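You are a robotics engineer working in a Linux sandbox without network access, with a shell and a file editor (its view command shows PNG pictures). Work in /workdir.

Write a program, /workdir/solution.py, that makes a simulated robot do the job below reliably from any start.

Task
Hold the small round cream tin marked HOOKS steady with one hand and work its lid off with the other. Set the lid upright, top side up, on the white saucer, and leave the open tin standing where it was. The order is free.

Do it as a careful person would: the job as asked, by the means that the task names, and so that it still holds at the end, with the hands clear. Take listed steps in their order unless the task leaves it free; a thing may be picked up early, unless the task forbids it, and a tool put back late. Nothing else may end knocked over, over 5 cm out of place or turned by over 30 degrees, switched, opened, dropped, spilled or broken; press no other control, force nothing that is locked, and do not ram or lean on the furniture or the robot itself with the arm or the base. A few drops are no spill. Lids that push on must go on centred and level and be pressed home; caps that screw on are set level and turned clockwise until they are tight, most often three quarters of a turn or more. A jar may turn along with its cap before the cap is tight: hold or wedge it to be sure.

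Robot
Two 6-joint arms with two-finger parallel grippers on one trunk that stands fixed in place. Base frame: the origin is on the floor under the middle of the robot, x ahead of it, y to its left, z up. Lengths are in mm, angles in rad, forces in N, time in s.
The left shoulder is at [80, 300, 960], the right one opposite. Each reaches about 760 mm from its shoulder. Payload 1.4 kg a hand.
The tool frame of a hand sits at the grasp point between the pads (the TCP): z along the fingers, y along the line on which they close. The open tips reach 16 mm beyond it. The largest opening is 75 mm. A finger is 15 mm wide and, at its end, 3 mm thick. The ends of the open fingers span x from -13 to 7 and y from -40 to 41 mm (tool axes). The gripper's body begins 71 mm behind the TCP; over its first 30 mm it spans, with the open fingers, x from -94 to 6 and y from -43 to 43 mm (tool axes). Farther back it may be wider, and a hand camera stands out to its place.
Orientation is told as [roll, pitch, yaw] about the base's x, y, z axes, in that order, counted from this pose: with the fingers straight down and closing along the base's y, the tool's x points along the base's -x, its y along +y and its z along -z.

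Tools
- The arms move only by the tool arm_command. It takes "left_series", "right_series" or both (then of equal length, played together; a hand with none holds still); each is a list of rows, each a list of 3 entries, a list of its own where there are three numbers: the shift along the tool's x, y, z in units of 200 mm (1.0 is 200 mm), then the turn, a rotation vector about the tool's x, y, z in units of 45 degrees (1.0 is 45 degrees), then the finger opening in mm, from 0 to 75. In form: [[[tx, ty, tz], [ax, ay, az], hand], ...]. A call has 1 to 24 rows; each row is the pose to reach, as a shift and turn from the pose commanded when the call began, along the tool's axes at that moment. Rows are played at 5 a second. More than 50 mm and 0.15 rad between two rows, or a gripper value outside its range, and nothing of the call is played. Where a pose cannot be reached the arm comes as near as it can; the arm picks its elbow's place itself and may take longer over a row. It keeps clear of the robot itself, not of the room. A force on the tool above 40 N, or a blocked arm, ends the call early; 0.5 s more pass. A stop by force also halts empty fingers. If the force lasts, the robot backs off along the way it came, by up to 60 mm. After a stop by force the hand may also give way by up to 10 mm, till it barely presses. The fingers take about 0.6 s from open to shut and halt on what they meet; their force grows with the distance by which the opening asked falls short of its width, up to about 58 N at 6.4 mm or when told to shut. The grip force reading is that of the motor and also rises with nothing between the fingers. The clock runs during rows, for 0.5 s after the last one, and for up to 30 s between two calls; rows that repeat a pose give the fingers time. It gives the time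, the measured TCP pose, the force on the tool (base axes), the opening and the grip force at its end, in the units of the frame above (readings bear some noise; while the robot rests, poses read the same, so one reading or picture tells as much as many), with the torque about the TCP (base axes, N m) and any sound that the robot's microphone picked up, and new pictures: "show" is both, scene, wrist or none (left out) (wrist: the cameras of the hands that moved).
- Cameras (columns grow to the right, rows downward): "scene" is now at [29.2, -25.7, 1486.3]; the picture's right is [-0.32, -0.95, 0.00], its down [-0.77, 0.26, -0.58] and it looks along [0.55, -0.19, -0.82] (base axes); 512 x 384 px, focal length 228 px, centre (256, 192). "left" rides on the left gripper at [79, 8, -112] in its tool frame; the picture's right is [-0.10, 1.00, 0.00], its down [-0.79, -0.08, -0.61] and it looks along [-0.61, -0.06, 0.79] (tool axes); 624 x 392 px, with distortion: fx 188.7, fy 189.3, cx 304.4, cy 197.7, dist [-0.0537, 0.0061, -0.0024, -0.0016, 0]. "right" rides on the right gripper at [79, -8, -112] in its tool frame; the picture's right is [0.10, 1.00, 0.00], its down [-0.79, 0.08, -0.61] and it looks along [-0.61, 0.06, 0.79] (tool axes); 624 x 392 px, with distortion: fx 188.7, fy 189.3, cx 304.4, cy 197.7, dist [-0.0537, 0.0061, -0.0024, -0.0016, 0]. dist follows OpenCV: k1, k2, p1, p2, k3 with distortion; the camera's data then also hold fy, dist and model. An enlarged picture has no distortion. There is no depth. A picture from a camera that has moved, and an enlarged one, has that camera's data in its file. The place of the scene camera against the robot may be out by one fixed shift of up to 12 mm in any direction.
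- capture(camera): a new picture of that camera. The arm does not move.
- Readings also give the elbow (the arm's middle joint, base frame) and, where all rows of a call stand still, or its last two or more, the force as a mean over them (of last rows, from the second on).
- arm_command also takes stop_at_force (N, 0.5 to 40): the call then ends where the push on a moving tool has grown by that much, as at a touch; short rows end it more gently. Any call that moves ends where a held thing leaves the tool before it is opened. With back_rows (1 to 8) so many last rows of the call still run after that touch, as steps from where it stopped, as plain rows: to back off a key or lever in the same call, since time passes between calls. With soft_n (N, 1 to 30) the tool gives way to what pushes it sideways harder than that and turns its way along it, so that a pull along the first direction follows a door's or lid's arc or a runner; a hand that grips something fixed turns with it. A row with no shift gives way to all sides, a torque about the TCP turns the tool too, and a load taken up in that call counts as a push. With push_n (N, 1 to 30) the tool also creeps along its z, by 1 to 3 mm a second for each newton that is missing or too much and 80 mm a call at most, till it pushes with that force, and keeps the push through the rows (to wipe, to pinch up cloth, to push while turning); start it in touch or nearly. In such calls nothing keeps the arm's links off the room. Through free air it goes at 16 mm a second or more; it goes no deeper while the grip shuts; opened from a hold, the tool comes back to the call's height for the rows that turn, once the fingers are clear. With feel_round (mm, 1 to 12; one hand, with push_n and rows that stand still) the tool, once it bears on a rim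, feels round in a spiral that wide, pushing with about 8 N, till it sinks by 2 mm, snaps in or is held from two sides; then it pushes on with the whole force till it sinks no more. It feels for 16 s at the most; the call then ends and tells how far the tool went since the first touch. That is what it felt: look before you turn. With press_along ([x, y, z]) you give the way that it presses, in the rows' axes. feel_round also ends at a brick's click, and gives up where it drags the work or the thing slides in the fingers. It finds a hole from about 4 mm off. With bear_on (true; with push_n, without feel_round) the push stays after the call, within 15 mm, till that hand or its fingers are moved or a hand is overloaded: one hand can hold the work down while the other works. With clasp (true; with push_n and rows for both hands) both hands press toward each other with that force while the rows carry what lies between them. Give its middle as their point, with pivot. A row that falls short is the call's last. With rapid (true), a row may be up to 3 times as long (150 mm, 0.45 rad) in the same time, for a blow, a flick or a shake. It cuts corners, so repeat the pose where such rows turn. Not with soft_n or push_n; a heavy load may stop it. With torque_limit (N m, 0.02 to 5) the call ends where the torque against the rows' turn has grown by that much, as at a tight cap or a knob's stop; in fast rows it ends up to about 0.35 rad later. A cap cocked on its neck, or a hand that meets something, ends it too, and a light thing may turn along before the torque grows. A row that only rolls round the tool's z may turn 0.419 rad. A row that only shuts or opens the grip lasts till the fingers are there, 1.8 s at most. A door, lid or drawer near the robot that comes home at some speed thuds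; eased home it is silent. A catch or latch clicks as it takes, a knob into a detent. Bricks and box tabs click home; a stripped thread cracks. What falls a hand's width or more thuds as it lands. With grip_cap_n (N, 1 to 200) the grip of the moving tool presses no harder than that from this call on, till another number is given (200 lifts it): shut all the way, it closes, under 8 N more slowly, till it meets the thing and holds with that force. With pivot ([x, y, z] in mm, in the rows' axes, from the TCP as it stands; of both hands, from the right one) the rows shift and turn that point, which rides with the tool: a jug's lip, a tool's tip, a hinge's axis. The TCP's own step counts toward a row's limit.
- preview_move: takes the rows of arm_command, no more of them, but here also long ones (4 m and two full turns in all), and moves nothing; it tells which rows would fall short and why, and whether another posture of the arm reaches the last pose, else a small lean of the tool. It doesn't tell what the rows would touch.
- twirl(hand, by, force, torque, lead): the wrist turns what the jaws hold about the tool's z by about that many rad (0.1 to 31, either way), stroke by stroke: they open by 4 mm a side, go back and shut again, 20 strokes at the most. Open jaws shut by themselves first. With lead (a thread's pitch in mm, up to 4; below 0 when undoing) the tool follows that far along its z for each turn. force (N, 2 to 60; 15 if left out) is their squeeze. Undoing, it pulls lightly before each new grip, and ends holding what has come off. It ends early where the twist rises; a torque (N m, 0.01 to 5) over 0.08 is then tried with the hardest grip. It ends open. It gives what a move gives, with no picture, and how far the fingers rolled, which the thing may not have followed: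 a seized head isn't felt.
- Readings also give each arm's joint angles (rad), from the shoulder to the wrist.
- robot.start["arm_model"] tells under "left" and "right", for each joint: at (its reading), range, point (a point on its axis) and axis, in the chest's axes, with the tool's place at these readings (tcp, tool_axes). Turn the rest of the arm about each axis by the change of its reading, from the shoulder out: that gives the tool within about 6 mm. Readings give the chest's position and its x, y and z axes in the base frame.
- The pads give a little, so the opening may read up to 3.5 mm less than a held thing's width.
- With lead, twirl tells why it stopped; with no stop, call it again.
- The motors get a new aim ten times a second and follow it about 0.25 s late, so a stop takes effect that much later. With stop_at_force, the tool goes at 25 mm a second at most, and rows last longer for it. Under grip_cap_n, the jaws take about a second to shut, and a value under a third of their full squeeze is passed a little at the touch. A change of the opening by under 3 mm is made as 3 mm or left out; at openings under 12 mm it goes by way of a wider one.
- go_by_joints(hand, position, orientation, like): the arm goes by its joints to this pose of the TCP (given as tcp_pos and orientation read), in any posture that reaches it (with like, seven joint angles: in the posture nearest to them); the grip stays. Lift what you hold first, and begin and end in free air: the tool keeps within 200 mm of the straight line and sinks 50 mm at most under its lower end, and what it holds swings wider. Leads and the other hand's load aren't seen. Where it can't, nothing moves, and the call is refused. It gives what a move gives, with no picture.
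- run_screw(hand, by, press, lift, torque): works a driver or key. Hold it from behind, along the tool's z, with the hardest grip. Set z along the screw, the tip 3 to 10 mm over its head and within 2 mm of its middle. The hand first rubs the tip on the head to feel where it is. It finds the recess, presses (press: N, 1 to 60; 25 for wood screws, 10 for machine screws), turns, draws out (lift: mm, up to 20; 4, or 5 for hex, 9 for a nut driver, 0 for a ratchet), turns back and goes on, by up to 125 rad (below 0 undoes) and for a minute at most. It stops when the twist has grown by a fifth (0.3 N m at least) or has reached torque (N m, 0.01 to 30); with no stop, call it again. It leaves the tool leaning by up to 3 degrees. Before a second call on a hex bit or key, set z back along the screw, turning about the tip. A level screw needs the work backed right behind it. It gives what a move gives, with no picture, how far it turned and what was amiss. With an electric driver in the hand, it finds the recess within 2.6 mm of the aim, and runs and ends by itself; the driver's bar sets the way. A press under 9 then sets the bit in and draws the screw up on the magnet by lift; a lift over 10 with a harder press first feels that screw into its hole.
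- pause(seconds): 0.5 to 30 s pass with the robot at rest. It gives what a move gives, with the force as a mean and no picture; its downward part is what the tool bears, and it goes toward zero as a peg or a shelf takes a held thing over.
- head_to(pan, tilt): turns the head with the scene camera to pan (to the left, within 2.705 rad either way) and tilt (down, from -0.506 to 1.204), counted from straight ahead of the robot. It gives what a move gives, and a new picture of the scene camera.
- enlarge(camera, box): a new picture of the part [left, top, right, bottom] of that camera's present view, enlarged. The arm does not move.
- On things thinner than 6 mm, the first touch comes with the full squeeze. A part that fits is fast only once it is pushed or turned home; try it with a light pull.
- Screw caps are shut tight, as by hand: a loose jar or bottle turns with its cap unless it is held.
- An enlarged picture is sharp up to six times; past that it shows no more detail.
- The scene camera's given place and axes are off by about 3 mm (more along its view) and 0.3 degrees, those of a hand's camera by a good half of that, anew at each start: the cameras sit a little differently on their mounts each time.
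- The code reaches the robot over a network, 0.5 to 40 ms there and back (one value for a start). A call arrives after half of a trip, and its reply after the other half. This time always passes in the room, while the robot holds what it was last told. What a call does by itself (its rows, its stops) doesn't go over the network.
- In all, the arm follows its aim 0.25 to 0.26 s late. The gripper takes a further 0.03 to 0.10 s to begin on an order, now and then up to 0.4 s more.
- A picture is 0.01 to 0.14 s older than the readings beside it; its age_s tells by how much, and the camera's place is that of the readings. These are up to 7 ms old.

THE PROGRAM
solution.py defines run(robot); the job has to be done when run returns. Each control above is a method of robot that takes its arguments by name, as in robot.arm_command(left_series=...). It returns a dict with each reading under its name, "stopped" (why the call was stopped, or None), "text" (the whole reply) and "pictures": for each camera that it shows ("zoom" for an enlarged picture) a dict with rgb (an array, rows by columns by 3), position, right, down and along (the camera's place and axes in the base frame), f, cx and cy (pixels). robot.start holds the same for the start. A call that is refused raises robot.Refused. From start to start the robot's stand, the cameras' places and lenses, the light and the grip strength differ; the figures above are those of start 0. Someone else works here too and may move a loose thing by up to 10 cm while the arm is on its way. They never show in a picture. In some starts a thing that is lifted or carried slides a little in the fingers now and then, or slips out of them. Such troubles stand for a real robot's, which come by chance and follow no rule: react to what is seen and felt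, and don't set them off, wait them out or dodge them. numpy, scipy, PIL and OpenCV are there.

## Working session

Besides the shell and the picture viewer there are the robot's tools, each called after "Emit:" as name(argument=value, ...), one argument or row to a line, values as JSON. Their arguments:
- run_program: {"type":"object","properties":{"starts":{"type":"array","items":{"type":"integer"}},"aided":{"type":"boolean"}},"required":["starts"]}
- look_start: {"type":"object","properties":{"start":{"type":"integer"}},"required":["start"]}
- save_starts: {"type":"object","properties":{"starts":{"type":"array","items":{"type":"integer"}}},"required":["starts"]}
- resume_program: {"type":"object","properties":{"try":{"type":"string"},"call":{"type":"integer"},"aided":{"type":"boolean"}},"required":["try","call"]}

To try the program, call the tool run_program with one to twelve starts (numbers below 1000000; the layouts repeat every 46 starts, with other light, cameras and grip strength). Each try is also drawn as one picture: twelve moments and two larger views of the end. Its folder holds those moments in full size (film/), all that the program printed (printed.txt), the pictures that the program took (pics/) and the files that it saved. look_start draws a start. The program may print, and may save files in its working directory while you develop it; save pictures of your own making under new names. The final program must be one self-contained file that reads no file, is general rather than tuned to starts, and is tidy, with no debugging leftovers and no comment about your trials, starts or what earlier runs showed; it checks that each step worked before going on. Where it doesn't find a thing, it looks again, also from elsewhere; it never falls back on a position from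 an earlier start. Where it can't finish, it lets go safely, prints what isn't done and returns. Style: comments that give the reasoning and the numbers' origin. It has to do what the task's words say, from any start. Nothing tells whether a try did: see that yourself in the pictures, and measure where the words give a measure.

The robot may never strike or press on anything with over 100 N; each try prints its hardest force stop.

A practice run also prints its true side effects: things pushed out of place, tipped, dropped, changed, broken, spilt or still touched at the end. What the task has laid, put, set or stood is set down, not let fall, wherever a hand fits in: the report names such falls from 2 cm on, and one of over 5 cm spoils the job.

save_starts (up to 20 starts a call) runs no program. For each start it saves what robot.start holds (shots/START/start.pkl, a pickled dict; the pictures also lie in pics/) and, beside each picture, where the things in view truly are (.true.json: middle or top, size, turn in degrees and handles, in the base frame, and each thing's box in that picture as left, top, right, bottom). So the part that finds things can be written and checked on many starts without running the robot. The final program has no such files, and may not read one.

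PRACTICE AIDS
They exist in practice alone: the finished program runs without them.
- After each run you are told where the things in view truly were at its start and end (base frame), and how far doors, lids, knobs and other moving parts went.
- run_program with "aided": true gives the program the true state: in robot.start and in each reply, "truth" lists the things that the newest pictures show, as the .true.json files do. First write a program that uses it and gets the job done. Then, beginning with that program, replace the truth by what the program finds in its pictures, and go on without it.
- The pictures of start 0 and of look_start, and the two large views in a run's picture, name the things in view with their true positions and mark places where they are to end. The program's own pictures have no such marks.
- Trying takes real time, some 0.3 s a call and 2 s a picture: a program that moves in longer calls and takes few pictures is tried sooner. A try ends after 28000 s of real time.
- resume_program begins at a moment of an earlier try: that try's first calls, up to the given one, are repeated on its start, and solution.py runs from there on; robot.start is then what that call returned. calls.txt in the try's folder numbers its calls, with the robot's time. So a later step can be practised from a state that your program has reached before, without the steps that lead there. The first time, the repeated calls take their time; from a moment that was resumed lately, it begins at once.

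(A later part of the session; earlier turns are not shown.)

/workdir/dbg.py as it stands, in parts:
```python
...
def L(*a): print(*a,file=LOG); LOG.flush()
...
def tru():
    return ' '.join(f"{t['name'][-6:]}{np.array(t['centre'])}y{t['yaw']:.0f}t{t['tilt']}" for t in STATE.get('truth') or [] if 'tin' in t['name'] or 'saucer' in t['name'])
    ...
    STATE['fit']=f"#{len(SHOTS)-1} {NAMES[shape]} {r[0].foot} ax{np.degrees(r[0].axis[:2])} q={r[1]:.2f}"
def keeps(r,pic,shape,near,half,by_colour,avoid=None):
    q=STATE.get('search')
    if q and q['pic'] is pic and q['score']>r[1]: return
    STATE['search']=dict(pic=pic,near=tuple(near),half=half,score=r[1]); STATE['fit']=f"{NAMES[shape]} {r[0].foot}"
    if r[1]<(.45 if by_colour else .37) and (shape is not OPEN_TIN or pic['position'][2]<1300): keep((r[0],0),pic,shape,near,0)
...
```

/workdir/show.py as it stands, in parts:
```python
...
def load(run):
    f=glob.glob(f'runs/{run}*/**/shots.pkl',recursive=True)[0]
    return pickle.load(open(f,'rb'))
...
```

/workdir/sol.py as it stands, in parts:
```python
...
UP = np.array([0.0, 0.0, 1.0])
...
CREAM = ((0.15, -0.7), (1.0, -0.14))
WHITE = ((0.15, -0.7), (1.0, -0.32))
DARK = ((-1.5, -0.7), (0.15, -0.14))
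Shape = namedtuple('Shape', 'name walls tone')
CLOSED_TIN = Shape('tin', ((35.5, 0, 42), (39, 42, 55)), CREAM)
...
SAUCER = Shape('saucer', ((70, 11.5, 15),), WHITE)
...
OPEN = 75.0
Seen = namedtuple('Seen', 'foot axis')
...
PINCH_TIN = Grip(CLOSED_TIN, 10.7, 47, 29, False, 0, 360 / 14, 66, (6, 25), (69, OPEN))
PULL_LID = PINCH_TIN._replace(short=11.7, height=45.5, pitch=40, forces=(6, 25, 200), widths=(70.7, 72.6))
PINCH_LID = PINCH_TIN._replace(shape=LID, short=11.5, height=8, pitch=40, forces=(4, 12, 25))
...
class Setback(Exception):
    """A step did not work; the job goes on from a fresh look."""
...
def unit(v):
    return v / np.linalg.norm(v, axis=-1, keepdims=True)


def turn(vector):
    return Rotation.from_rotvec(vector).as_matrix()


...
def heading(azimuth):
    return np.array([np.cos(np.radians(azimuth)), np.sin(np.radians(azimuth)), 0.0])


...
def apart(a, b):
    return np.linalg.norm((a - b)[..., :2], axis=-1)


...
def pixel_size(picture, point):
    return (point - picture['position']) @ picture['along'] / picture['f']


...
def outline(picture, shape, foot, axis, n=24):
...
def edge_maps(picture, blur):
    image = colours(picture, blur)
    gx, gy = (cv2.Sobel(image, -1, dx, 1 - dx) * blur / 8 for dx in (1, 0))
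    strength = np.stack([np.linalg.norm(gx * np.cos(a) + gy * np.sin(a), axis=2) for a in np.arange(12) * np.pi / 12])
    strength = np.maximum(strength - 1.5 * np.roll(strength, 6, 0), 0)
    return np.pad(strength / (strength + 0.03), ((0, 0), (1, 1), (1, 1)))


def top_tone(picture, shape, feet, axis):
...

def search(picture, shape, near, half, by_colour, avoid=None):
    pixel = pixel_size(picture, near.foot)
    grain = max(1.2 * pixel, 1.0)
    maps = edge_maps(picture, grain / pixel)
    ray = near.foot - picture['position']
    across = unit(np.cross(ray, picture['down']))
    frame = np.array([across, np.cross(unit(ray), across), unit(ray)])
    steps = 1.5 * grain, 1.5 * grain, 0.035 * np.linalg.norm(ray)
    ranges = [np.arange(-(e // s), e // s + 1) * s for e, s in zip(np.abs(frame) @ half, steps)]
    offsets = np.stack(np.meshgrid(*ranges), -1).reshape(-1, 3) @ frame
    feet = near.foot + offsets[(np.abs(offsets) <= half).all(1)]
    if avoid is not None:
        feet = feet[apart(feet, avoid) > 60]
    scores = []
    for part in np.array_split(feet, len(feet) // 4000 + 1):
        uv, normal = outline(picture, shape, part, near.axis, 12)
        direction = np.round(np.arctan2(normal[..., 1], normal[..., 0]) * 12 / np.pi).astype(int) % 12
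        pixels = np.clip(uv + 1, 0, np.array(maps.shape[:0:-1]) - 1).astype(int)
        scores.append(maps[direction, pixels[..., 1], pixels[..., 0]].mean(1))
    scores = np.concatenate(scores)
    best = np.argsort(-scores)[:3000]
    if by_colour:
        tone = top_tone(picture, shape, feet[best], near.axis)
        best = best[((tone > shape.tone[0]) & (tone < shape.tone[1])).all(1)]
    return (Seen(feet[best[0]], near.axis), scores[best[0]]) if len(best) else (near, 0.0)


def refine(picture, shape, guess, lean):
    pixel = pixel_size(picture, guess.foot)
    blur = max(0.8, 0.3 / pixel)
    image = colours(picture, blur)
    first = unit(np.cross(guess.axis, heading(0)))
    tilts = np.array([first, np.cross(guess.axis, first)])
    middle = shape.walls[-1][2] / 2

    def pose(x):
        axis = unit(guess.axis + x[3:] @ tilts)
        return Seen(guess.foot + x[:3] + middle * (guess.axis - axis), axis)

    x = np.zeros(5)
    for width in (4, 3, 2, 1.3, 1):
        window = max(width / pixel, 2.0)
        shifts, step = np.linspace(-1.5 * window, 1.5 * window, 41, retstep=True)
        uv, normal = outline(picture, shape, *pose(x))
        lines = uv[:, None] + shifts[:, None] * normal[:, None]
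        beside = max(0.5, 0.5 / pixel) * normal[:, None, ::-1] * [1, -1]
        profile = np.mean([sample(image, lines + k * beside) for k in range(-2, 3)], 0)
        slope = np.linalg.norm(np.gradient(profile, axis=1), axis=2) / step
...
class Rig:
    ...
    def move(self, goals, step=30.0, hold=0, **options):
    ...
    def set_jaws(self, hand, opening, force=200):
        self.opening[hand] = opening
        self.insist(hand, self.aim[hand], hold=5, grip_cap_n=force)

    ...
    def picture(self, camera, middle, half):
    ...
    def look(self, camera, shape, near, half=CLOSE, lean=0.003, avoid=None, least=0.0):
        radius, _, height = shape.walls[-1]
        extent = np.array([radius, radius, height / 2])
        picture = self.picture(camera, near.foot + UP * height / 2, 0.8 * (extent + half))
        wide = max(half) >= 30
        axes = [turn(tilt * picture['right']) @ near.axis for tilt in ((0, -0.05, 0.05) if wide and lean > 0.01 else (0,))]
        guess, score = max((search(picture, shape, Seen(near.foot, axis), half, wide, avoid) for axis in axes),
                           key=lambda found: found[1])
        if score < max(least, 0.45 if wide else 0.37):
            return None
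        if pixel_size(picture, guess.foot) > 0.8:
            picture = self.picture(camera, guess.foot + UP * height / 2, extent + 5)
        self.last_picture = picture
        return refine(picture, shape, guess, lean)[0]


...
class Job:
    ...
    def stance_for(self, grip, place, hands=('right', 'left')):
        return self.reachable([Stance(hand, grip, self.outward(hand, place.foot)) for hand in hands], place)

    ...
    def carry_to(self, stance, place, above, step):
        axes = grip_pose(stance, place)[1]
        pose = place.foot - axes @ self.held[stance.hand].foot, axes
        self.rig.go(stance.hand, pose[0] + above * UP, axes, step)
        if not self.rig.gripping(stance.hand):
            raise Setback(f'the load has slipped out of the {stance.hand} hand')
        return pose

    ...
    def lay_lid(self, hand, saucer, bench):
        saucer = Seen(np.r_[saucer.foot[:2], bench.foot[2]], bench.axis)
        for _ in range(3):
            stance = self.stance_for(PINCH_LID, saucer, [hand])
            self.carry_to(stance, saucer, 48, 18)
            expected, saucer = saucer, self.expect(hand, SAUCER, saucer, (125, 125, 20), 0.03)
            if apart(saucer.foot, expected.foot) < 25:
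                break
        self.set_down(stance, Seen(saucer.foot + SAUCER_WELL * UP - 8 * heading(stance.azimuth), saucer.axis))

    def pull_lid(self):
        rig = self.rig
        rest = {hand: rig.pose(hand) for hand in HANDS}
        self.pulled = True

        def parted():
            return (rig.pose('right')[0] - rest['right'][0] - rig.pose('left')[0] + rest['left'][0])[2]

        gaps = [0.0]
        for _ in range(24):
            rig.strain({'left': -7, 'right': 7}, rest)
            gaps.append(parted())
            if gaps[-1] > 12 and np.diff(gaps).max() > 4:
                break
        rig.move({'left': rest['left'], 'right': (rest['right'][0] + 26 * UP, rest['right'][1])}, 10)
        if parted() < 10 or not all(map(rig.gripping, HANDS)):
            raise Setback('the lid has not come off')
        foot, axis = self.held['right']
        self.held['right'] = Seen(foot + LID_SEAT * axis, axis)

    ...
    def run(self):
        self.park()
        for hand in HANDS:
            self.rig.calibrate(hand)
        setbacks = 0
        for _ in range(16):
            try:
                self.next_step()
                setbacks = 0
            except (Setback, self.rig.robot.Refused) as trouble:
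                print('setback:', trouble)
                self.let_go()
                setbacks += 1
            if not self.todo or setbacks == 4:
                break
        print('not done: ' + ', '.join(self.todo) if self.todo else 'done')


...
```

View /workdir/pics/v.png

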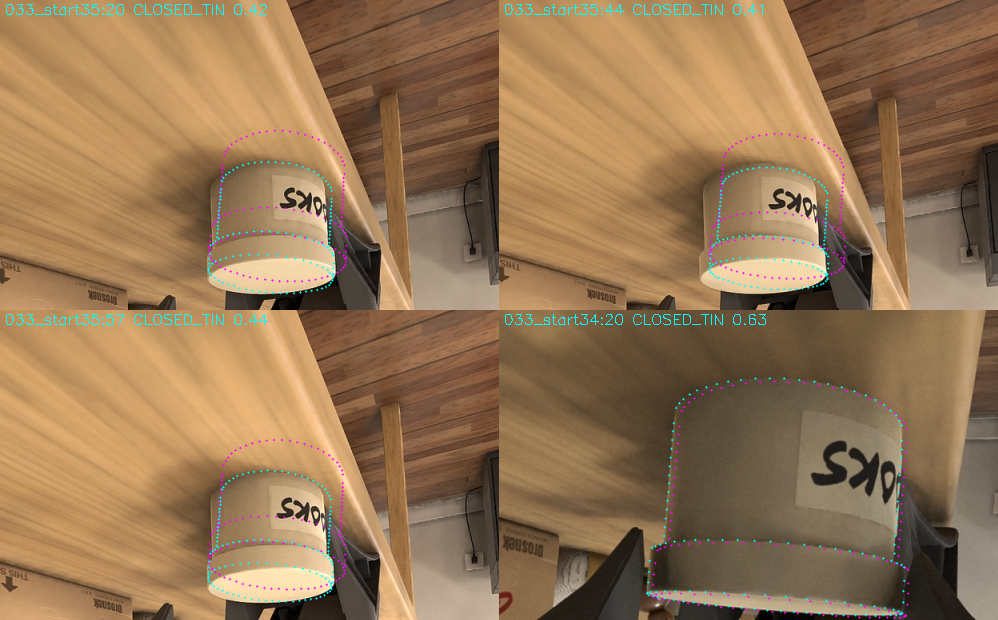

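```bash
cd /workdir && cat > t2.py <<'EOF'
import pickle,glob
from sol import *
import sol
np.set_printoptions(precision=2,suppress=True)
S=pickle.load(open('runs/033_start35/shots.pkl','rb'))
for i in (20,44,57):
    q=S[i]['search']; pic=q['pic']; near=Seen(q['near'][0],UP)
    for t in (0,-.05,.05):
        ax=turn(t*pic['right'])@UP
        g,sc=search(pic,CLOSED_TIN,Seen(near.foot,ax),q['half'],False)
        print(i,t,g.foot,round(sc,2),top_tone(pic,CLOSED_TIN,g.foot[None],ax))
# tones of all accepted wide looks
import collections
T=collections.defaultdict(list)
for f in glob.glob('runs/03[23]_*/shots.pkl')+glob.glob('runs/028_*/shots.pkl'):
    for s in pickle.load(open(f,'rb')):
        q=s['search']
        if max(q['half'])>=30 and q['score']>.55:
            T[s['name'],q['pic']['position'][2]>1300].append(top_tone(q['pic'],getattr(sol,s['name']),s['seen'][0][None],s['seen'][1])[0])
for k,v in T.items(): print(k,len(v),np.percentile(v,[0,50,100],axis=0).T.tolist().__repr__() and np.percentile(v,[0,50,100],axis=0).T.ravel())
EOF
python3 t2.py
```

```text
20 0 [531.    35.98 863.36] 0.4 [[ 0.41 -0.3 ]]
20 -0.05 [536.72  34.2  863.75] 0.42 [[ 0.39 -0.29]]
20 0.05 [534.96  42.46 857.9 ] 0.39 [[ 0.42 -0.3 ]]
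44 0 [539.58  42.48 860.8 ] 0.41 [[ 0.42 -0.29]]
44 -0.05 [541.11  32.85 864.07] 0.41 [[ 0.4  -0.29]]
44 0.05 [532.84  17.78 871.09] 0.38 [[ 0.37 -0.3 ]]
57 0 [540.56  41.64 860.56] 0.42 [[ 0.4  -0.31]]
57 -0.05 [540.61  32.39 863.7 ] 0.44 [[ 0.39 -0.29]]
57 0.05 [538.94  31.45 860.95] 0.39 [[ 0.4  -0.31]]
('SAUCER', np.True_) 118 [ 0.32  0.55  0.69 -0.48 -0.43 -0.33]
('CLOSED_TIN', np.True_) 64 [ 0.35  0.46  0.57 -0.33 -0.28 -0.26]
('CLOSED_TIN', np.False_) 122 [ 0.29  0.4   0.51 -0.39 -0.29 -0.26]
('SAUCER', np.False_) 27 [ 0.35  0.41  0.53 -0.42 -0.4  -0.36]
('OPEN_TIN', np.True_) 51 [-0.48 -0.2  -0.   -0.34 -0.32 -0.29]
('LID', np.True_) 39 [ 0.38  0.41  0.45 -0.3  -0.29 -0.28]
('OPEN_TIN', np.False_) 38 [-0.4  -0.1   0.1  -0.49 -0.42 -0.35]
```

```bash
cd /workdir && cat > t2.py <<'EOF'
import pickle,glob,time
from sol import *
import sol
np.set_printoptions(precision=2,suppress=True)
S=pickle.load(open('runs/033_start35/shots.pkl','rb'))
for i in (20,44):
    q=S[i]['search']; pic=q['pic']; near=Seen(q['near'][0],UP); print(near.foot,q['half'])
    g,sc=search(pic,CLOSED_TIN,near,q['half'],False)
    r,sh=refine(pic,CLOSED_TIN,g,.1); print(r.foot,np.degrees(r.axis[:2]),sh)
    r,sh=refine(pic,CLOSED_TIN,r,.1); print(r.foot,np.degrees(r.axis[:2]),sh)
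    t=time.time(); print(search(pic,CLOSED_TIN,r,(12,12,12),False),time.time()-t)
A=[]
for f in glob.glob('runs/03[23]_*/shots.pkl')+glob.glob('runs/028_*/shots.pkl'):
    for s in pickle.load(open(f,'rb')):
        q=s['search']
        if tuple(q['half'])==(45,45,30) and s['share']>.6 and s['name']!='LID':
            ax=s['seen'][1]; r=unit(q['pic']['right']*[1,1,0]); A.append([np.degrees(ax@r),np.degrees(ax@np.cross(UP,r)),q['score']])
A=np.array(A); print(len(A),np.percentile(A,[0,5,50,95,100],axis=0).T)
print(A[np.argsort(A[:,2])[:10]].T)
EOF
python3 t2.py
```

```text
[525.99  14.06 860.  ] (45, 45, 30)
[529.67  28.6  866.92] [-2.09 -1.35] 0.6923076923076923
[527.91  22.23 871.21] [-2.7  -3.35] 0.7076923076923077
(Seen(foot=array([539.11,  26.84, 866.59]), axis=array([-0.05, -0.06,  1.  ])), np.float64(0.4463952239640623)) 0.09734034538269043
[524.74  14.37 860.  ] (45, 45, 30)
[546.14  38.99 861.04] [-5.44  2.15] 0.6692307692307692
[544.    26.54 867.29] [-7.07  0.69] 0.7307692307692307
(Seen(foot=array([544.  ,  26.54, 867.29]), axis=array([-0.12,  0.01,  0.99])), np.float64(0.7508324092298846)) 0.10928487777709961
115 [[-5.5  -4.67 -0.42  3.25  5.6 ]
 [-3.11 -2.2  -0.14  2.78  5.48]
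 [ 0.47  0.57  0.7   0.76  0.77]]
[[ 5.6  -0.21 -3.44  3.49  0.47  3.49 -2.78 -4.6   3.31  0.44]
 [ 1.49 -1.84 -1.45  1.06  1.97  2.46  3.29 -0.49  1.19  5.48]
 [ 0.47  0.55  0.57  0.57  0.57  0.57  0.57  0.58  0.58  0.58]]
```

```bash
cd /workdir && cp sol.py sol_v6.py && python3 - <<'EOF'
s=open('sol.py').read()
def rep(a,b):
    global s
    assert s.count(a)==1,(a,s.count(a))
    s=s.replace(a,b)
def between(a,b,new):
    global s
    i=s.index(a); j=s.index(b,i)
    s=s[:i]+new+s[j:]
between("def search(","def refine(","""def tilted(shape, seen, tilt):
    first = unit(np.cross(seen.axis, heading(0)))
    axis = unit(seen.axis + tilt[0] * first + tilt[1] * np.cross(seen.axis, first))
    return Seen(seen.foot + shape.walls[-1][2] / 2 * (seen.axis - axis), axis)


def search(picture, shape, near, half, lean, by_colour, avoid=None):
    pixel = pixel_size(picture, near.foot)
    grain = max(1.2 * pixel, 1.0)
    maps = edge_maps(picture, grain / pixel)

    def score(feet, axis):
        uv, normal = outline(picture, shape, feet, axis, 12)
        direction = np.round(np.arctan2(normal[..., 1], normal[..., 0]) * 12 / np.pi).astype(int) % 12
        pixels = np.clip(uv + 1, 0, np.array(maps.shape[:0:-1]) - 1).astype(int)
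        return maps[direction, pixels[..., 1], pixels[..., 0]].mean(1)

    ray = near.foot - picture['position']
    across = unit(np.cross(ray, picture['down']))
    frame = np.array([across, np.cross(unit(ray), across), unit(ray)])
    steps = 1.5 * grain, 1.5 * grain, 0.035 * np.linalg.norm(ray)
    ranges = [np.arange(-(e // s), e // s + 1) * s for e, s in zip(np.abs(frame) @ half, steps)]
    offsets = np.stack(np.meshgrid(*ranges), -1).reshape(-1, 3) @ frame
    feet = near.foot + offsets[(np.abs(offsets) <= half).all(1)]
    if avoid is not None:
        feet = feet[apart(feet, avoid) > 60]
    scores = np.concatenate([score(part, near.axis) for part in np.array_split(feet, len(feet) // 4000 + 1)])
    feet = feet[np.argsort(-scores)[:3000]]
    if by_colour:
        tone = top_tone(picture, shape, feet, near.axis)
        feet = feet[((tone > shape.tone[0]) & (tone < shape.tone[1])).all(1)]
    if len(feet) == 0:
        return near, 0.0
    angles = np.linspace(-lean, lean, 5) if lean > 0.01 else [0]
    trials = [tilted(shape, Seen(feet, near.axis), (a, b)) for a in angles for b in angles]
    scores = np.array([score(*trial) for trial in trials])
    trial, foot = np.unravel_index(scores.argmax(), scores.shape)
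    return Seen(trials[trial].foot[foot], trials[trial].axis), scores.max()


""")
between("    first = unit(np.cross(guess.axis, heading(0)))\n    tilts","    x = np.zeros(5)","""
    def pose(x):
        return tilted(shape, Seen(guess.foot + x[:3], guess.axis), x[3:])

""")
between("        axes = [turn(tilt * picture","        if score < max","        guess, score = search(picture, shape, near, half, lean, wide, avoid)\n")
rep("WHITE = ((0.15, -0.7), (1.0, -0.32))","WHITE = ((0.15, -0.7), (1.0, -0.27))")
rep("DARK = ((-1.5, -0.7), (0.15, -0.14))","DARK = ((-1.5, -0.7), (0.2, -0.14))")
rep("(125, 125, 20), 0.03)","(125, 125, 20), 0.06)")
rep("short=11.7, height=45.5, pitch=40, forces=(6, 25, 200), widths=(70.7, 72.6))","short=11.3, height=45.5, pitch=40, forces=(6, 25, 200), widths=(70.7, 72.9))")
rep("""        rig.move({'left': rest['left'], 'right': (rest['right'][0] + 26 * UP, rest['right'][1])}, 10)
""","""        clear = np.r_[rig.pose('right')[0][:2], rest['right'][0][2] + 32]
        rig.move({'left': rest['left'], 'right': (clear, rest['right'][1])}, 10)
""")
open('sol.py','w').write(s)
d=open('dbg.py').read()
d=d.replace("def keeps(r,pic,shape,near,half,by_colour,avoid=None):","def keeps(r,pic,shape,near,half,lean,by_colour,avoid=None):").replace("half=half,score=r[1])","half=half,score=r[1],lean=lean)")
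open('dbg.py','w').write(d)
EOF
cat > t2.py <<'EOF'
import pickle,glob,time
from sol import *
import sol
np.set_printoptions(precision=2,suppress=True,linewidth=200)
import collections
A=collections.defaultdict(list)
for f in glob.glob('runs/033_*/shots.pkl')+glob.glob('runs/032_start2[4-9]/shots.pkl'):
    for i,s in enumerate(pickle.load(open(f,'rb'))):
        q=s['search']; pic=q['pic']
        if max(q['half'])>=45 and pic['position'][2]<1300 and s['name']!='LID' and ('36' not in f or i<25):
            sh=getattr(sol,s['name']); lean=.06 if sh is SAUCER else .1
            t=time.time(); g,sc=search(pic,sh,Seen(*q['near']),q['half'],lean,True); t=time.time()-t
            r,share=refine(s['pic'],sh,g,lean)
            d=np.linalg.norm(r.foot-s['seen'][0]); da=np.degrees(np.linalg.norm(r.axis-s['seen'][1]))
            A[s['name']].append([q['score'],sc,share-s['share'],d,da,t])
            if d>3 or da>2: print(f,i,s['name'],q['score'],sc,s['share'],share,d,da,np.degrees(r.axis[:2]))
for k,v in A.items(): print(k,len(v),'\n',np.percentile(v,[0,50,100],axis=0))
EOF
python3 t2.py
```

```text
runs/033_start35/shots.pkl 2 CLOSED_TIN 0.44944016780849383 0.7466188237940202 0 0.8384615384615385 1.8625537108618009 5.82857287836375 [-3.43  4.7 ]
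runs/033_start35/shots.pkl 19 CLOSED_TIN 0.39784982064786584 0.697409788675121 0 0.7692307692307693 13.820551491895326 6.68110613334961 [-6.64  0.58]
runs/033_start35/shots.pkl 20 CLOSED_TIN 0.4240541523278751 0.7355125617997021 0 0.7692307692307693 9.448179565695659 6.730086393730344 [-6.75  0.51]
runs/033_start35/shots.pkl 31 CLOSED_TIN 0.4230397506204591 0.7414644279758068 0 0.7384615384615385 3.013020751363054 6.764560500482862 [-6.72  0.69]
runs/033_start35/shots.pkl 32 CLOSED_TIN 0.42332607050830884 0.7453553348044343 0 0.7461538461538462 13.612055966853362 6.776849520550842 [-6.73  0.64]
runs/033_start35/shots.pkl 44 CLOSED_TIN 0.41428783428989446 0.7306164972036857 0 0.7307692307692307 17.7794674835351 7.097871238658943 [-7.05  0.68]
runs/033_start35/shots.pkl 56 CLOSED_TIN 0.421886524509865 0.7185792808105559 0 0.7769230769230769 18.370855180844796 6.697497417084427 [-6.66  0.59]
runs/033_start35/shots.pkl 57 CLOSED_TIN 0.4403005206955324 0.738557085586089 0 0.7923076923076923 8.868644541753952 6.691069555181318 [-6.64  0.63]
runs/032_start28/shots.pkl 28 OPEN_TIN 0.6792023716177022 0.8007737799383553 0.7547169811320755 0.9150943396226415 1.9215961125450896 2.770998217630285 [-1.82 -4.55]
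runs/032_start25/shots.pkl 23 SAUCER 0.5949858291095604 0.6875882480635043 0.5897435897435898 0.7692307692307693 5.293001453564975 6.9978731293030005 [-1.63  2.62]
CLOSED_TIN 52 
 [[ 0.4   0.67 -0.05  0.    0.    0.68]
 [ 0.68  0.73  0.    0.04  0.02  0.89]
 [ 0.75  0.75  0.84 18.37  7.1   1.37]]
SAUCER 12 
 [[ 0.59  0.65 -0.03  0.02  0.    1.01]
 [ 0.67  0.73  0.01  0.04  0.02  1.12]
 [ 0.78  0.78  0.18  5.29  7.    1.32]]
OPEN_TIN 8 
 [[ 0.68  0.73 -0.01  0.04  0.05  0.62]
 [ 0.75  0.77  0.02  0.24  0.14  0.67]
 [ 0.77  0.8   0.16  1.92  2.77  0.82]]
```

```bash
cd /workdir && cat > expI.py <<'EOF'
# forced drops of the lid on its way to the saucer
class Done(BaseException): pass
_ll=Job.lay_lid; DROPS=[0]; NDROP=3
def ll(s,h,saucer,bench):
    rng=np.random.default_rng(int(abs(s.rig.robot.start['right_tcp_pos'][2])*100)+DROPS[0])
    if DROPS[0]:
        print('picked')
    if DROPS[0]>=NDROP: 
        _ll(s,h,saucer,bench); print(tru()); raise Done
    DROPS[0]+=1
    sa=Seen(np.r_[saucer.foot[:2],bench.foot[2]],bench.axis)
    st_=s.stance_for(PINCH_LID,sa,[h]); a=np.array([535,-65,sa.foot[2]]); d=sa.foot-a; n=np.linalg.norm(d)
    f=rng.uniform(0,n-110)/n if FLAT else rng.uniform(n-105,n-40)/n
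    pl=Seen(a+f*d,sa.axis)
    s.carry_to(st_._replace(azimuth=69+(st_.azimuth-69)*f),pl,48,18)
    s.rig.set_jaws(h,OPEN); s.rig.set_jaws(h,55); L('DROP')
    raise Setback('forced drop')
Job.lay_lid=ll
_ml=Job.move_lid
def ml(s,lid,saucer):
    print('lid',lid.foot[:2],tru().split('in lid')[1][:30]); _ml(s,lid,saucer)
Job.move_lid=ml
_r2=run
def run(robot):
    try: _r2(robot)
    except Done: pass
FLAT=True
EOF
sed -i 's/for _ in range(16):/for _ in range(20):/' sol.py; sed -i 's/if not self.todo or setbacks == 4:/if not self.todo or setbacks == 6:/' sol.py; cat sol.py dbg.py expI.py > solution.py
```

```text
(no output)
```

Emit:
run_program(
  starts=[35,36,37,38,39,40],
  aided=true,
)

```text
start 35: the program ran to its end; ended at 263 s after 270 calls; force stops 0; side effects: none; picture: runs/034_start35/film.png
truly, at the start (base frame, mm): tin middle [670.0, -100.0, 886.0], turned -90.0 degrees; pink-rimmed saucer middle [630.0, -300.0, 868.0], turned -90.0 degrees; tin lid middle [670.0, -100.0, 908.0], turned -90.0 degrees; marker pen middle [780.0, -410.0, 869.0], turned -82.0 degrees; contents card middle [805.0, -270.0, 860.0], turned -90.0 degrees; rabbit figurine middle [809.0, 371.0, 910.0], turned 160.0 degrees; rubber stamp middle [790.0, -120.0, 898.0], turned -90.0 degrees; wrapped bundle middle [830.0, 250.0, 888.0], turned -80.0 degrees
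truly, at the end (base frame, mm): tin middle [526.0, 16.0, 886.0], turned -74.0 degrees; tin lid middle [626.0, -305.0, 875.0], turned -32.0 degrees; pink-rimmed saucer middle [630.0, -300.0, 868.0], turned -90.0 degrees; marker pen middle [780.0, -410.0, 869.0], turned -82.0 degrees; contents card middle [805.0, -270.0, 860.0], turned -90.0 degrees; rubber stamp middle [790.0, -120.0, 898.0], turned -90.0 degrees; teacup middle [811.0, 481.0, 891.0], turned 110.0 degrees; rabbit figurine middle [809.0, 371.0, 910.0], turned 160.0 degrees; teacup middle [819.0, 579.0, 891.0], turned -70.0 degrees; packing tape roll middle [890.0, -420.0, 884.0], turned -90.0 degrees; ink pad middle [875.0, -130.0, 866.0], turned -90.0 degrees; wrapped bundle middle [830.0, 250.0, 888.0], turned -80.0 degrees; hardware pouch middle [850.0, -568.0, 865.0]
truly, parts that move: parcel scale tare key slides from 0 (shut) to 3 (open) mm: -0 at the start, -0 to -0 on the way, -0 at the end; label dial turns from 0 (shut) to 180 (open) degrees: 0 at the start, 0 to 0 on the way, 0 at the end; label printer print key slides from 0 (shut) to 3 (open) mm: -0 at the start, -0 to -0 on the way, -0 at the end
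pull 8 72.4
setback: forced drop
lid [ 546.5 -208.4] [ 551. -202.  866.]y-98t0
regrip right LID 66.0 2
picked
setback: forced drop
lid [ 538.  -196.1] [ 543. -190.  866.]y-57t0
picked
setback: forced drop
lid [ 536.7 -113.5] [ 541. -107.  866.]y-10t0
picked
tin[526.  16. 886.]y-74t0 in lid[ 624. -306.  914.]y-32t3 saucer[ 630. -300.  868.]y-90t0

start 36: the program ran to its end; ended at 293 s after 305 calls; force stops 0; side effects: none; picture: runs/034_start36/film.png
truly, at the start (base frame, mm): tin middle [670.0, -50.0, 886.0], turned -90.0 degrees; pink-rimmed saucer middle [630.0, -250.0, 868.0], turned -90.0 degrees; tin lid middle [670.0, -50.0, 908.0], turned -90.0 degrees; marker pen middle [780.0, -360.0, 869.0], turned -82.0 degrees; contents card middle [805.0, -220.0, 860.0], turned -90.0 degrees; rabbit figurine middle [809.0, 421.0, 910.0], turned 160.0 degrees; wrapped bundle middle [830.0, 300.0, 888.0], turned -80.0 degrees
truly, at the end (base frame, mm): tin middle [531.0, 17.0, 886.0], turned -72.0 degrees; tin lid middle [623.0, -253.0, 875.0], turned -14.0 degrees; pink-rimmed saucer middle [630.0, -250.0, 868.0], turned -90.0 degrees; marker pen middle [780.0, -360.0, 869.0], turned -82.0 degrees; contents card middle [805.0, -220.0, 860.0], turned -90.0 degrees; rubber stamp middle [790.0, -70.0, 898.0], turned -90.0 degrees; rabbit figurine middle [809.0, 421.0, 910.0], turned 160.0 degrees; teacup middle [811.0, 531.0, 891.0], turned 110.0 degrees; packing tape roll middle [890.0, -370.0, 884.0], turned -90.0 degrees; teacup middle [819.0, 629.0, 891.0], turned -70.0 degrees; ink pad middle [875.0, -80.0, 866.0], turned -90.0 degrees; wrapped bundle middle [830.0, 300.0, 888.0], turned -80.0 degrees; hardware pouch middle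 [850.0, -518.0, 865.0]
truly, parts that move: parcel scale tare key slides from 0 (shut) to 3 (open) mm: -0 at the start, -0 to -0 on the way, -0 at the end; label dial turns from 0 (shut) to 180 (open) degrees: 0 at the start, 0 to 0 on the way, 0 at the end; label printer print key slides from 0 (shut) to 3 (open) mm: -0 at the start, -0 to -0 on the way, -0 at the end
pull 7 70.2
setback: forced drop
lid [ 531.5 -103.2] [535. -97. 866.]y-80t0
regrip right LID 66.4 2
picked
setback: forced drop
lid [ 558.2 -142.7] [ 561. -136.  866.]y-45t0
regrip right LID 64.4 4
picked
setback: forced drop
lid [529.  -72.3] [532. -66. 866.]y15t0
regrip right LID 67.3 4
picked
tin[531.  17. 886.]y-72t0 in lid[ 621. -256.  914.]y-13t1 saucer[ 630. -250.  868.]y-90t0

start 37: the program ran to its end; ended at 247 s after 252 calls; force stops 0; side effects: none; picture: runs/034_start37/film.png
truly, at the start (base frame, mm): tin middle [670.0, -50.0, 886.0], turned -90.0 degrees; pink-rimmed saucer middle [630.0, -250.0, 868.0], turned -90.0 degrees; tin lid middle [670.0, -50.0, 908.0], turned -90.0 degrees; marker pen middle [780.0, -360.0, 869.0], turned -82.0 degrees; contents card middle [805.0, -220.0, 860.0], turned -90.0 degrees; rabbit figurine middle [809.0, 421.0, 910.0], turned 160.0 degrees; wrapped bundle middle [830.0, 300.0, 888.0], turned -80.0 degrees
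truly, at the end (base frame, mm): tin middle [534.0, 18.0, 886.0], turned -70.0 degrees; tin lid middle [624.0, -251.0, 875.0], turned -37.0 degrees; pink-rimmed saucer middle [630.0, -250.0, 868.0], turned -89.0 degrees; marker pen middle [780.0, -360.0, 869.0], turned -82.0 degrees; contents card middle [805.0, -220.0, 860.0], turned -90.0 degrees; rubber stamp middle [790.0, -70.0, 898.0], turned -90.0 degrees; rabbit figurine middle [809.0, 421.0, 910.0], turned 160.0 degrees; teacup middle [811.0, 531.0, 891.0], turned 110.0 degrees; teacup middle [819.0, 629.0, 891.0], turned -70.0 degrees; packing tape roll middle [890.0, -370.0, 884.0], turned -90.0 degrees; wrapped bundle middle [830.0, 300.0, 888.0], turned -80.0 degrees; ink pad middle [875.0, -80.0, 866.0], turned -90.0 degrees; hardware pouch middle [850.0, -518.0, 865.0]
truly, parts that move: parcel scale tare key slides from 0 (shut) to 3 (open) mm: -0 at the start, -0 to -0 on the way, -0 at the end; label dial turns from 0 (shut) to 180 (open) degrees: 0 at the start, 0 to 0 on the way, 0 at the end; label printer print key slides from 0 (shut) to 3 (open) mm: -0 at the start, -0 to -0 on the way, -0 at the end
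pull 7 72.3
setback: forced drop
lid [536.  -96.6] [ 532. -102.  866.]y-73t0
picked
setback: forced drop
lid [542.1 -89. ] [538. -95. 866.]y-40t0
picked
setback: forced drop
lid [ 579.3 -115.1] [ 576. -121.  866.]y-19t0
picked
tin[534.  18. 886.]y-70t0 in lid[ 629. -241.  916.]y-38t1 saucer[ 630. -250.  868.]y-90t0

start 38: the program ran to its end; ended at 247 s after 262 calls; force stops 0; side effects: none; picture: runs/034_start38/film.png
truly, at the start (base frame, mm): tin middle [670.0, -50.0, 886.0], turned -90.0 degrees; pink-rimmed saucer middle [630.0, -250.0, 868.0], turned -90.0 degrees; tin lid middle [670.0, -50.0, 908.0], turned -90.0 degrees; marker pen middle [780.0, -360.0, 869.0], turned -82.0 degrees; contents card middle [805.0, -220.0, 860.0], turned -90.0 degrees; rabbit figurine middle [809.0, 421.0, 910.0], turned 160.0 degrees; wrapped bundle middle [830.0, 300.0, 888.0], turned -80.0 degrees
truly, at the end (base frame, mm): tin middle [538.0, 23.0, 886.0], turned -71.0 degrees; tin lid middle [622.0, -250.0, 875.0], turned -25.0 degrees; pink-rimmed saucer middle [630.0, -250.0, 868.0], turned -90.0 degrees; marker pen middle [780.0, -360.0, 869.0], turned -82.0 degrees; contents card middle [805.0, -220.0, 860.0], turned -90.0 degrees; rubber stamp middle [790.0, -70.0, 898.0], turned -90.0 degrees; rabbit figurine middle [809.0, 421.0, 910.0], turned 160.0 degrees; teacup middle [811.0, 531.0, 891.0], turned 110.0 degrees; teacup middle [819.0, 629.0, 891.0], turned -70.0 degrees; packing tape roll middle [890.0, -370.0, 884.0], turned -90.0 degrees; wrapped bundle middle [830.0, 300.0, 888.0], turned -80.0 degrees; ink pad middle [875.0, -80.0, 866.0], turned -90.0 degrees; hardware pouch middle [850.0, -518.0, 865.0]
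truly, parts that move: parcel scale tare key slides from 0 (shut) to 3 (open) mm: -0 at the start, -0 to -0 on the way, -0 at the end; label dial turns from 0 (shut) to 180 (open) degrees: 0 at the start, 0 to 0 on the way, 0 at the end; label printer print key slides from 0 (shut) to 3 (open) mm: -0 at the start, -0 to -0 on the way, -0 at the end; label printer switch turns from 0 (shut) to 50 (open) degrees: -0 at the start, -0 to -0 on the way, -0 at the end
pull 7 71.7
setback: forced drop
lid [558.3 -83.6] [552. -88. 866.]y-80t0
picked
setback: forced drop
lid [541.7 -57.5] [536. -62. 866.]y-37t0
picked
setback: forced drop
lid [531.6 -75. ] [526. -80. 866.]y-2t0
picked
tin[538.  23. 886.]y-71t0 in lid[ 633. -241.  916.]y-24t1 saucer[ 630. -250.  868.]y-90t0

start 39: the program ran to its end; ended at 286 s after 298 calls; force stops 0; side effects: none; picture: runs/034_start39/film.png
truly, at the start (base frame, mm): tin middle [670.0, -50.0, 886.0], turned -90.0 degrees; pink-rimmed saucer middle [630.0, -250.0, 868.0], turned -90.0 degrees; tin lid middle [670.0, -50.0, 908.0], turned -90.0 degrees; marker pen middle [780.0, -360.0, 869.0], turned -82.0 degrees; contents card middle [805.0, -220.0, 860.0], turned -90.0 degrees; rabbit figurine middle [809.0, 421.0, 910.0], turned 160.0 degrees; wrapped bundle middle [830.0, 300.0, 888.0], turned -80.0 degrees
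truly, at the end (base frame, mm): tin middle [536.0, 18.0, 886.0], turned -74.0 degrees; tin lid middle [625.0, -254.0, 875.0], turned -36.0 degrees; pink-rimmed saucer middle [630.0, -250.0, 868.0], turned -90.0 degrees; marker pen middle [780.0, -360.0, 869.0], turned -82.0 degrees; contents card middle [805.0, -220.0, 860.0], turned -90.0 degrees; rubber stamp middle [790.0, -70.0, 898.0], turned -90.0 degrees; rabbit figurine middle [809.0, 421.0, 910.0], turned 160.0 degrees; teacup middle [811.0, 531.0, 891.0], turned 110.0 degrees; teacup middle [819.0, 629.0, 891.0], turned -70.0 degrees; packing tape roll middle [890.0, -370.0, 884.0], turned -90.0 degrees; wrapped bundle middle [830.0, 300.0, 888.0], turned -80.0 degrees; ink pad middle [875.0, -80.0, 866.0], turned -90.0 degrees; hardware pouch middle [850.0, -518.0, 865.0]
truly, parts that move: parcel scale tare key slides from 0 (shut) to 3 (open) mm: -0 at the start, -0 to -0 on the way, -0 at the end; label dial turns from 0 (shut) to 180 (open) degrees: 0 at the start, 0 to 0 on the way, 0 at the end; label printer print key slides from 0 (shut) to 3 (open) mm: -0 at the start, -0 to -0 on the way, -0 at the end; label printer switch turns from 0 (shut) to 50 (open) degrees: -0 at the start, -0 to -0 on the way, -0 at the end
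pull 10 71.3
setback: forced drop
lid [ 602.7 -136.5] [ 589. -143.  866.]y-103t0
regrip right LID 65.2 4
picked
setback: a move ended early (stopped in row 6 (right hand): the held thing left the tool; the commanded pose is now the measured one)
lid [642.1 -75.8] [627. -83. 866.]y-60t0
regrip right LID 65.5 3
picked
setback: forced drop
lid [ 559.3 -109.5] [ 546. -116.  866.]y-28t0
picked
tin[536.  18. 886.]y-74t0 in lid[ 643. -243.  916.]y-36t1 saucer[ 630. -250.  868.]y-90t0

start 40: the program ran to its end; ended at 309 s after 324 calls; force stops 0; side effects: none; picture: runs/034_start40/film.png
truly, at the start (base frame, mm): tin middle [670.0, -50.0, 886.0], turned -90.0 degrees; pink-rimmed saucer middle [630.0, -250.0, 868.0], turned -90.0 degrees; tin lid middle [670.0, -50.0, 908.0], turned -90.0 degrees; marker pen middle [780.0, -360.0, 869.0], turned -82.0 degrees; contents card middle [805.0, -220.0, 860.0], turned -90.0 degrees; rabbit figurine middle [809.0, 421.0, 910.0], turned 160.0 degrees; wrapped bundle middle [830.0, 300.0, 888.0], turned -80.0 degrees
truly, at the end (base frame, mm): tin middle [536.0, 8.0, 886.0], turned -70.0 degrees; tin lid middle [628.0, -252.0, 874.0], turned -12.0 degrees; pink-rimmed saucer middle [630.0, -250.0, 868.0], turned -90.0 degrees; marker pen middle [780.0, -360.0, 869.0], turned -82.0 degrees; contents card middle [805.0, -220.0, 860.0], turned -90.0 degrees; rubber stamp middle [790.0, -70.0, 898.0], turned -90.0 degrees; rabbit figurine middle [809.0, 421.0, 910.0], turned 160.0 degrees; teacup middle [811.0, 531.0, 891.0], turned 110.0 degrees; packing tape roll middle [890.0, -370.0, 884.0], turned -90.0 degrees; teacup middle [819.0, 629.0, 891.0], turned -70.0 degrees; wrapped bundle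 middle [830.0, 300.0, 888.0], turned -80.0 degrees; ink pad middle [875.0, -80.0, 866.0], turned -90.0 degrees; hardware pouch middle [850.0, -518.0, 865.0]
truly, parts that move: parcel scale tare key slides from 0 (shut) to 3 (open) mm: -0 at the start, -0 to -0 on the way, -0 at the end; label dial turns from 0 (shut) to 180 (open) degrees: 0 at the start, 0 to 0 on the way, 0 at the end; label printer print key slides from 0 (shut) to 3 (open) mm: -0 at the start, -0 to -0 on the way, -0 at the end; label printer switch turns from 0 (shut) to 50 (open) degrees: -0 at the start, -0 to -0 on the way, -0 at the end
pull 7 72.2
setback: forced drop
lid [ 556.2 -125.2] [ 551. -123.  866.]y-80t0
regrip right LID 65.4 4
picked
setback: forced drop
lid [538.2 -78.4] [533. -77. 866.]y-22t0
picked
setback: forced drop
lid [ 541.  -114.7] [ 536. -113.  866.]y20t0
regrip right LID 66.6 4
regrip right LID 64.9 2
regrip right LID 65.3 4
picked
tin[536.   8. 886.]y-70t0 in lid[ 636. -254.  915.]y-12t2 saucer[ 630. -250.  868.]y-90t0
```

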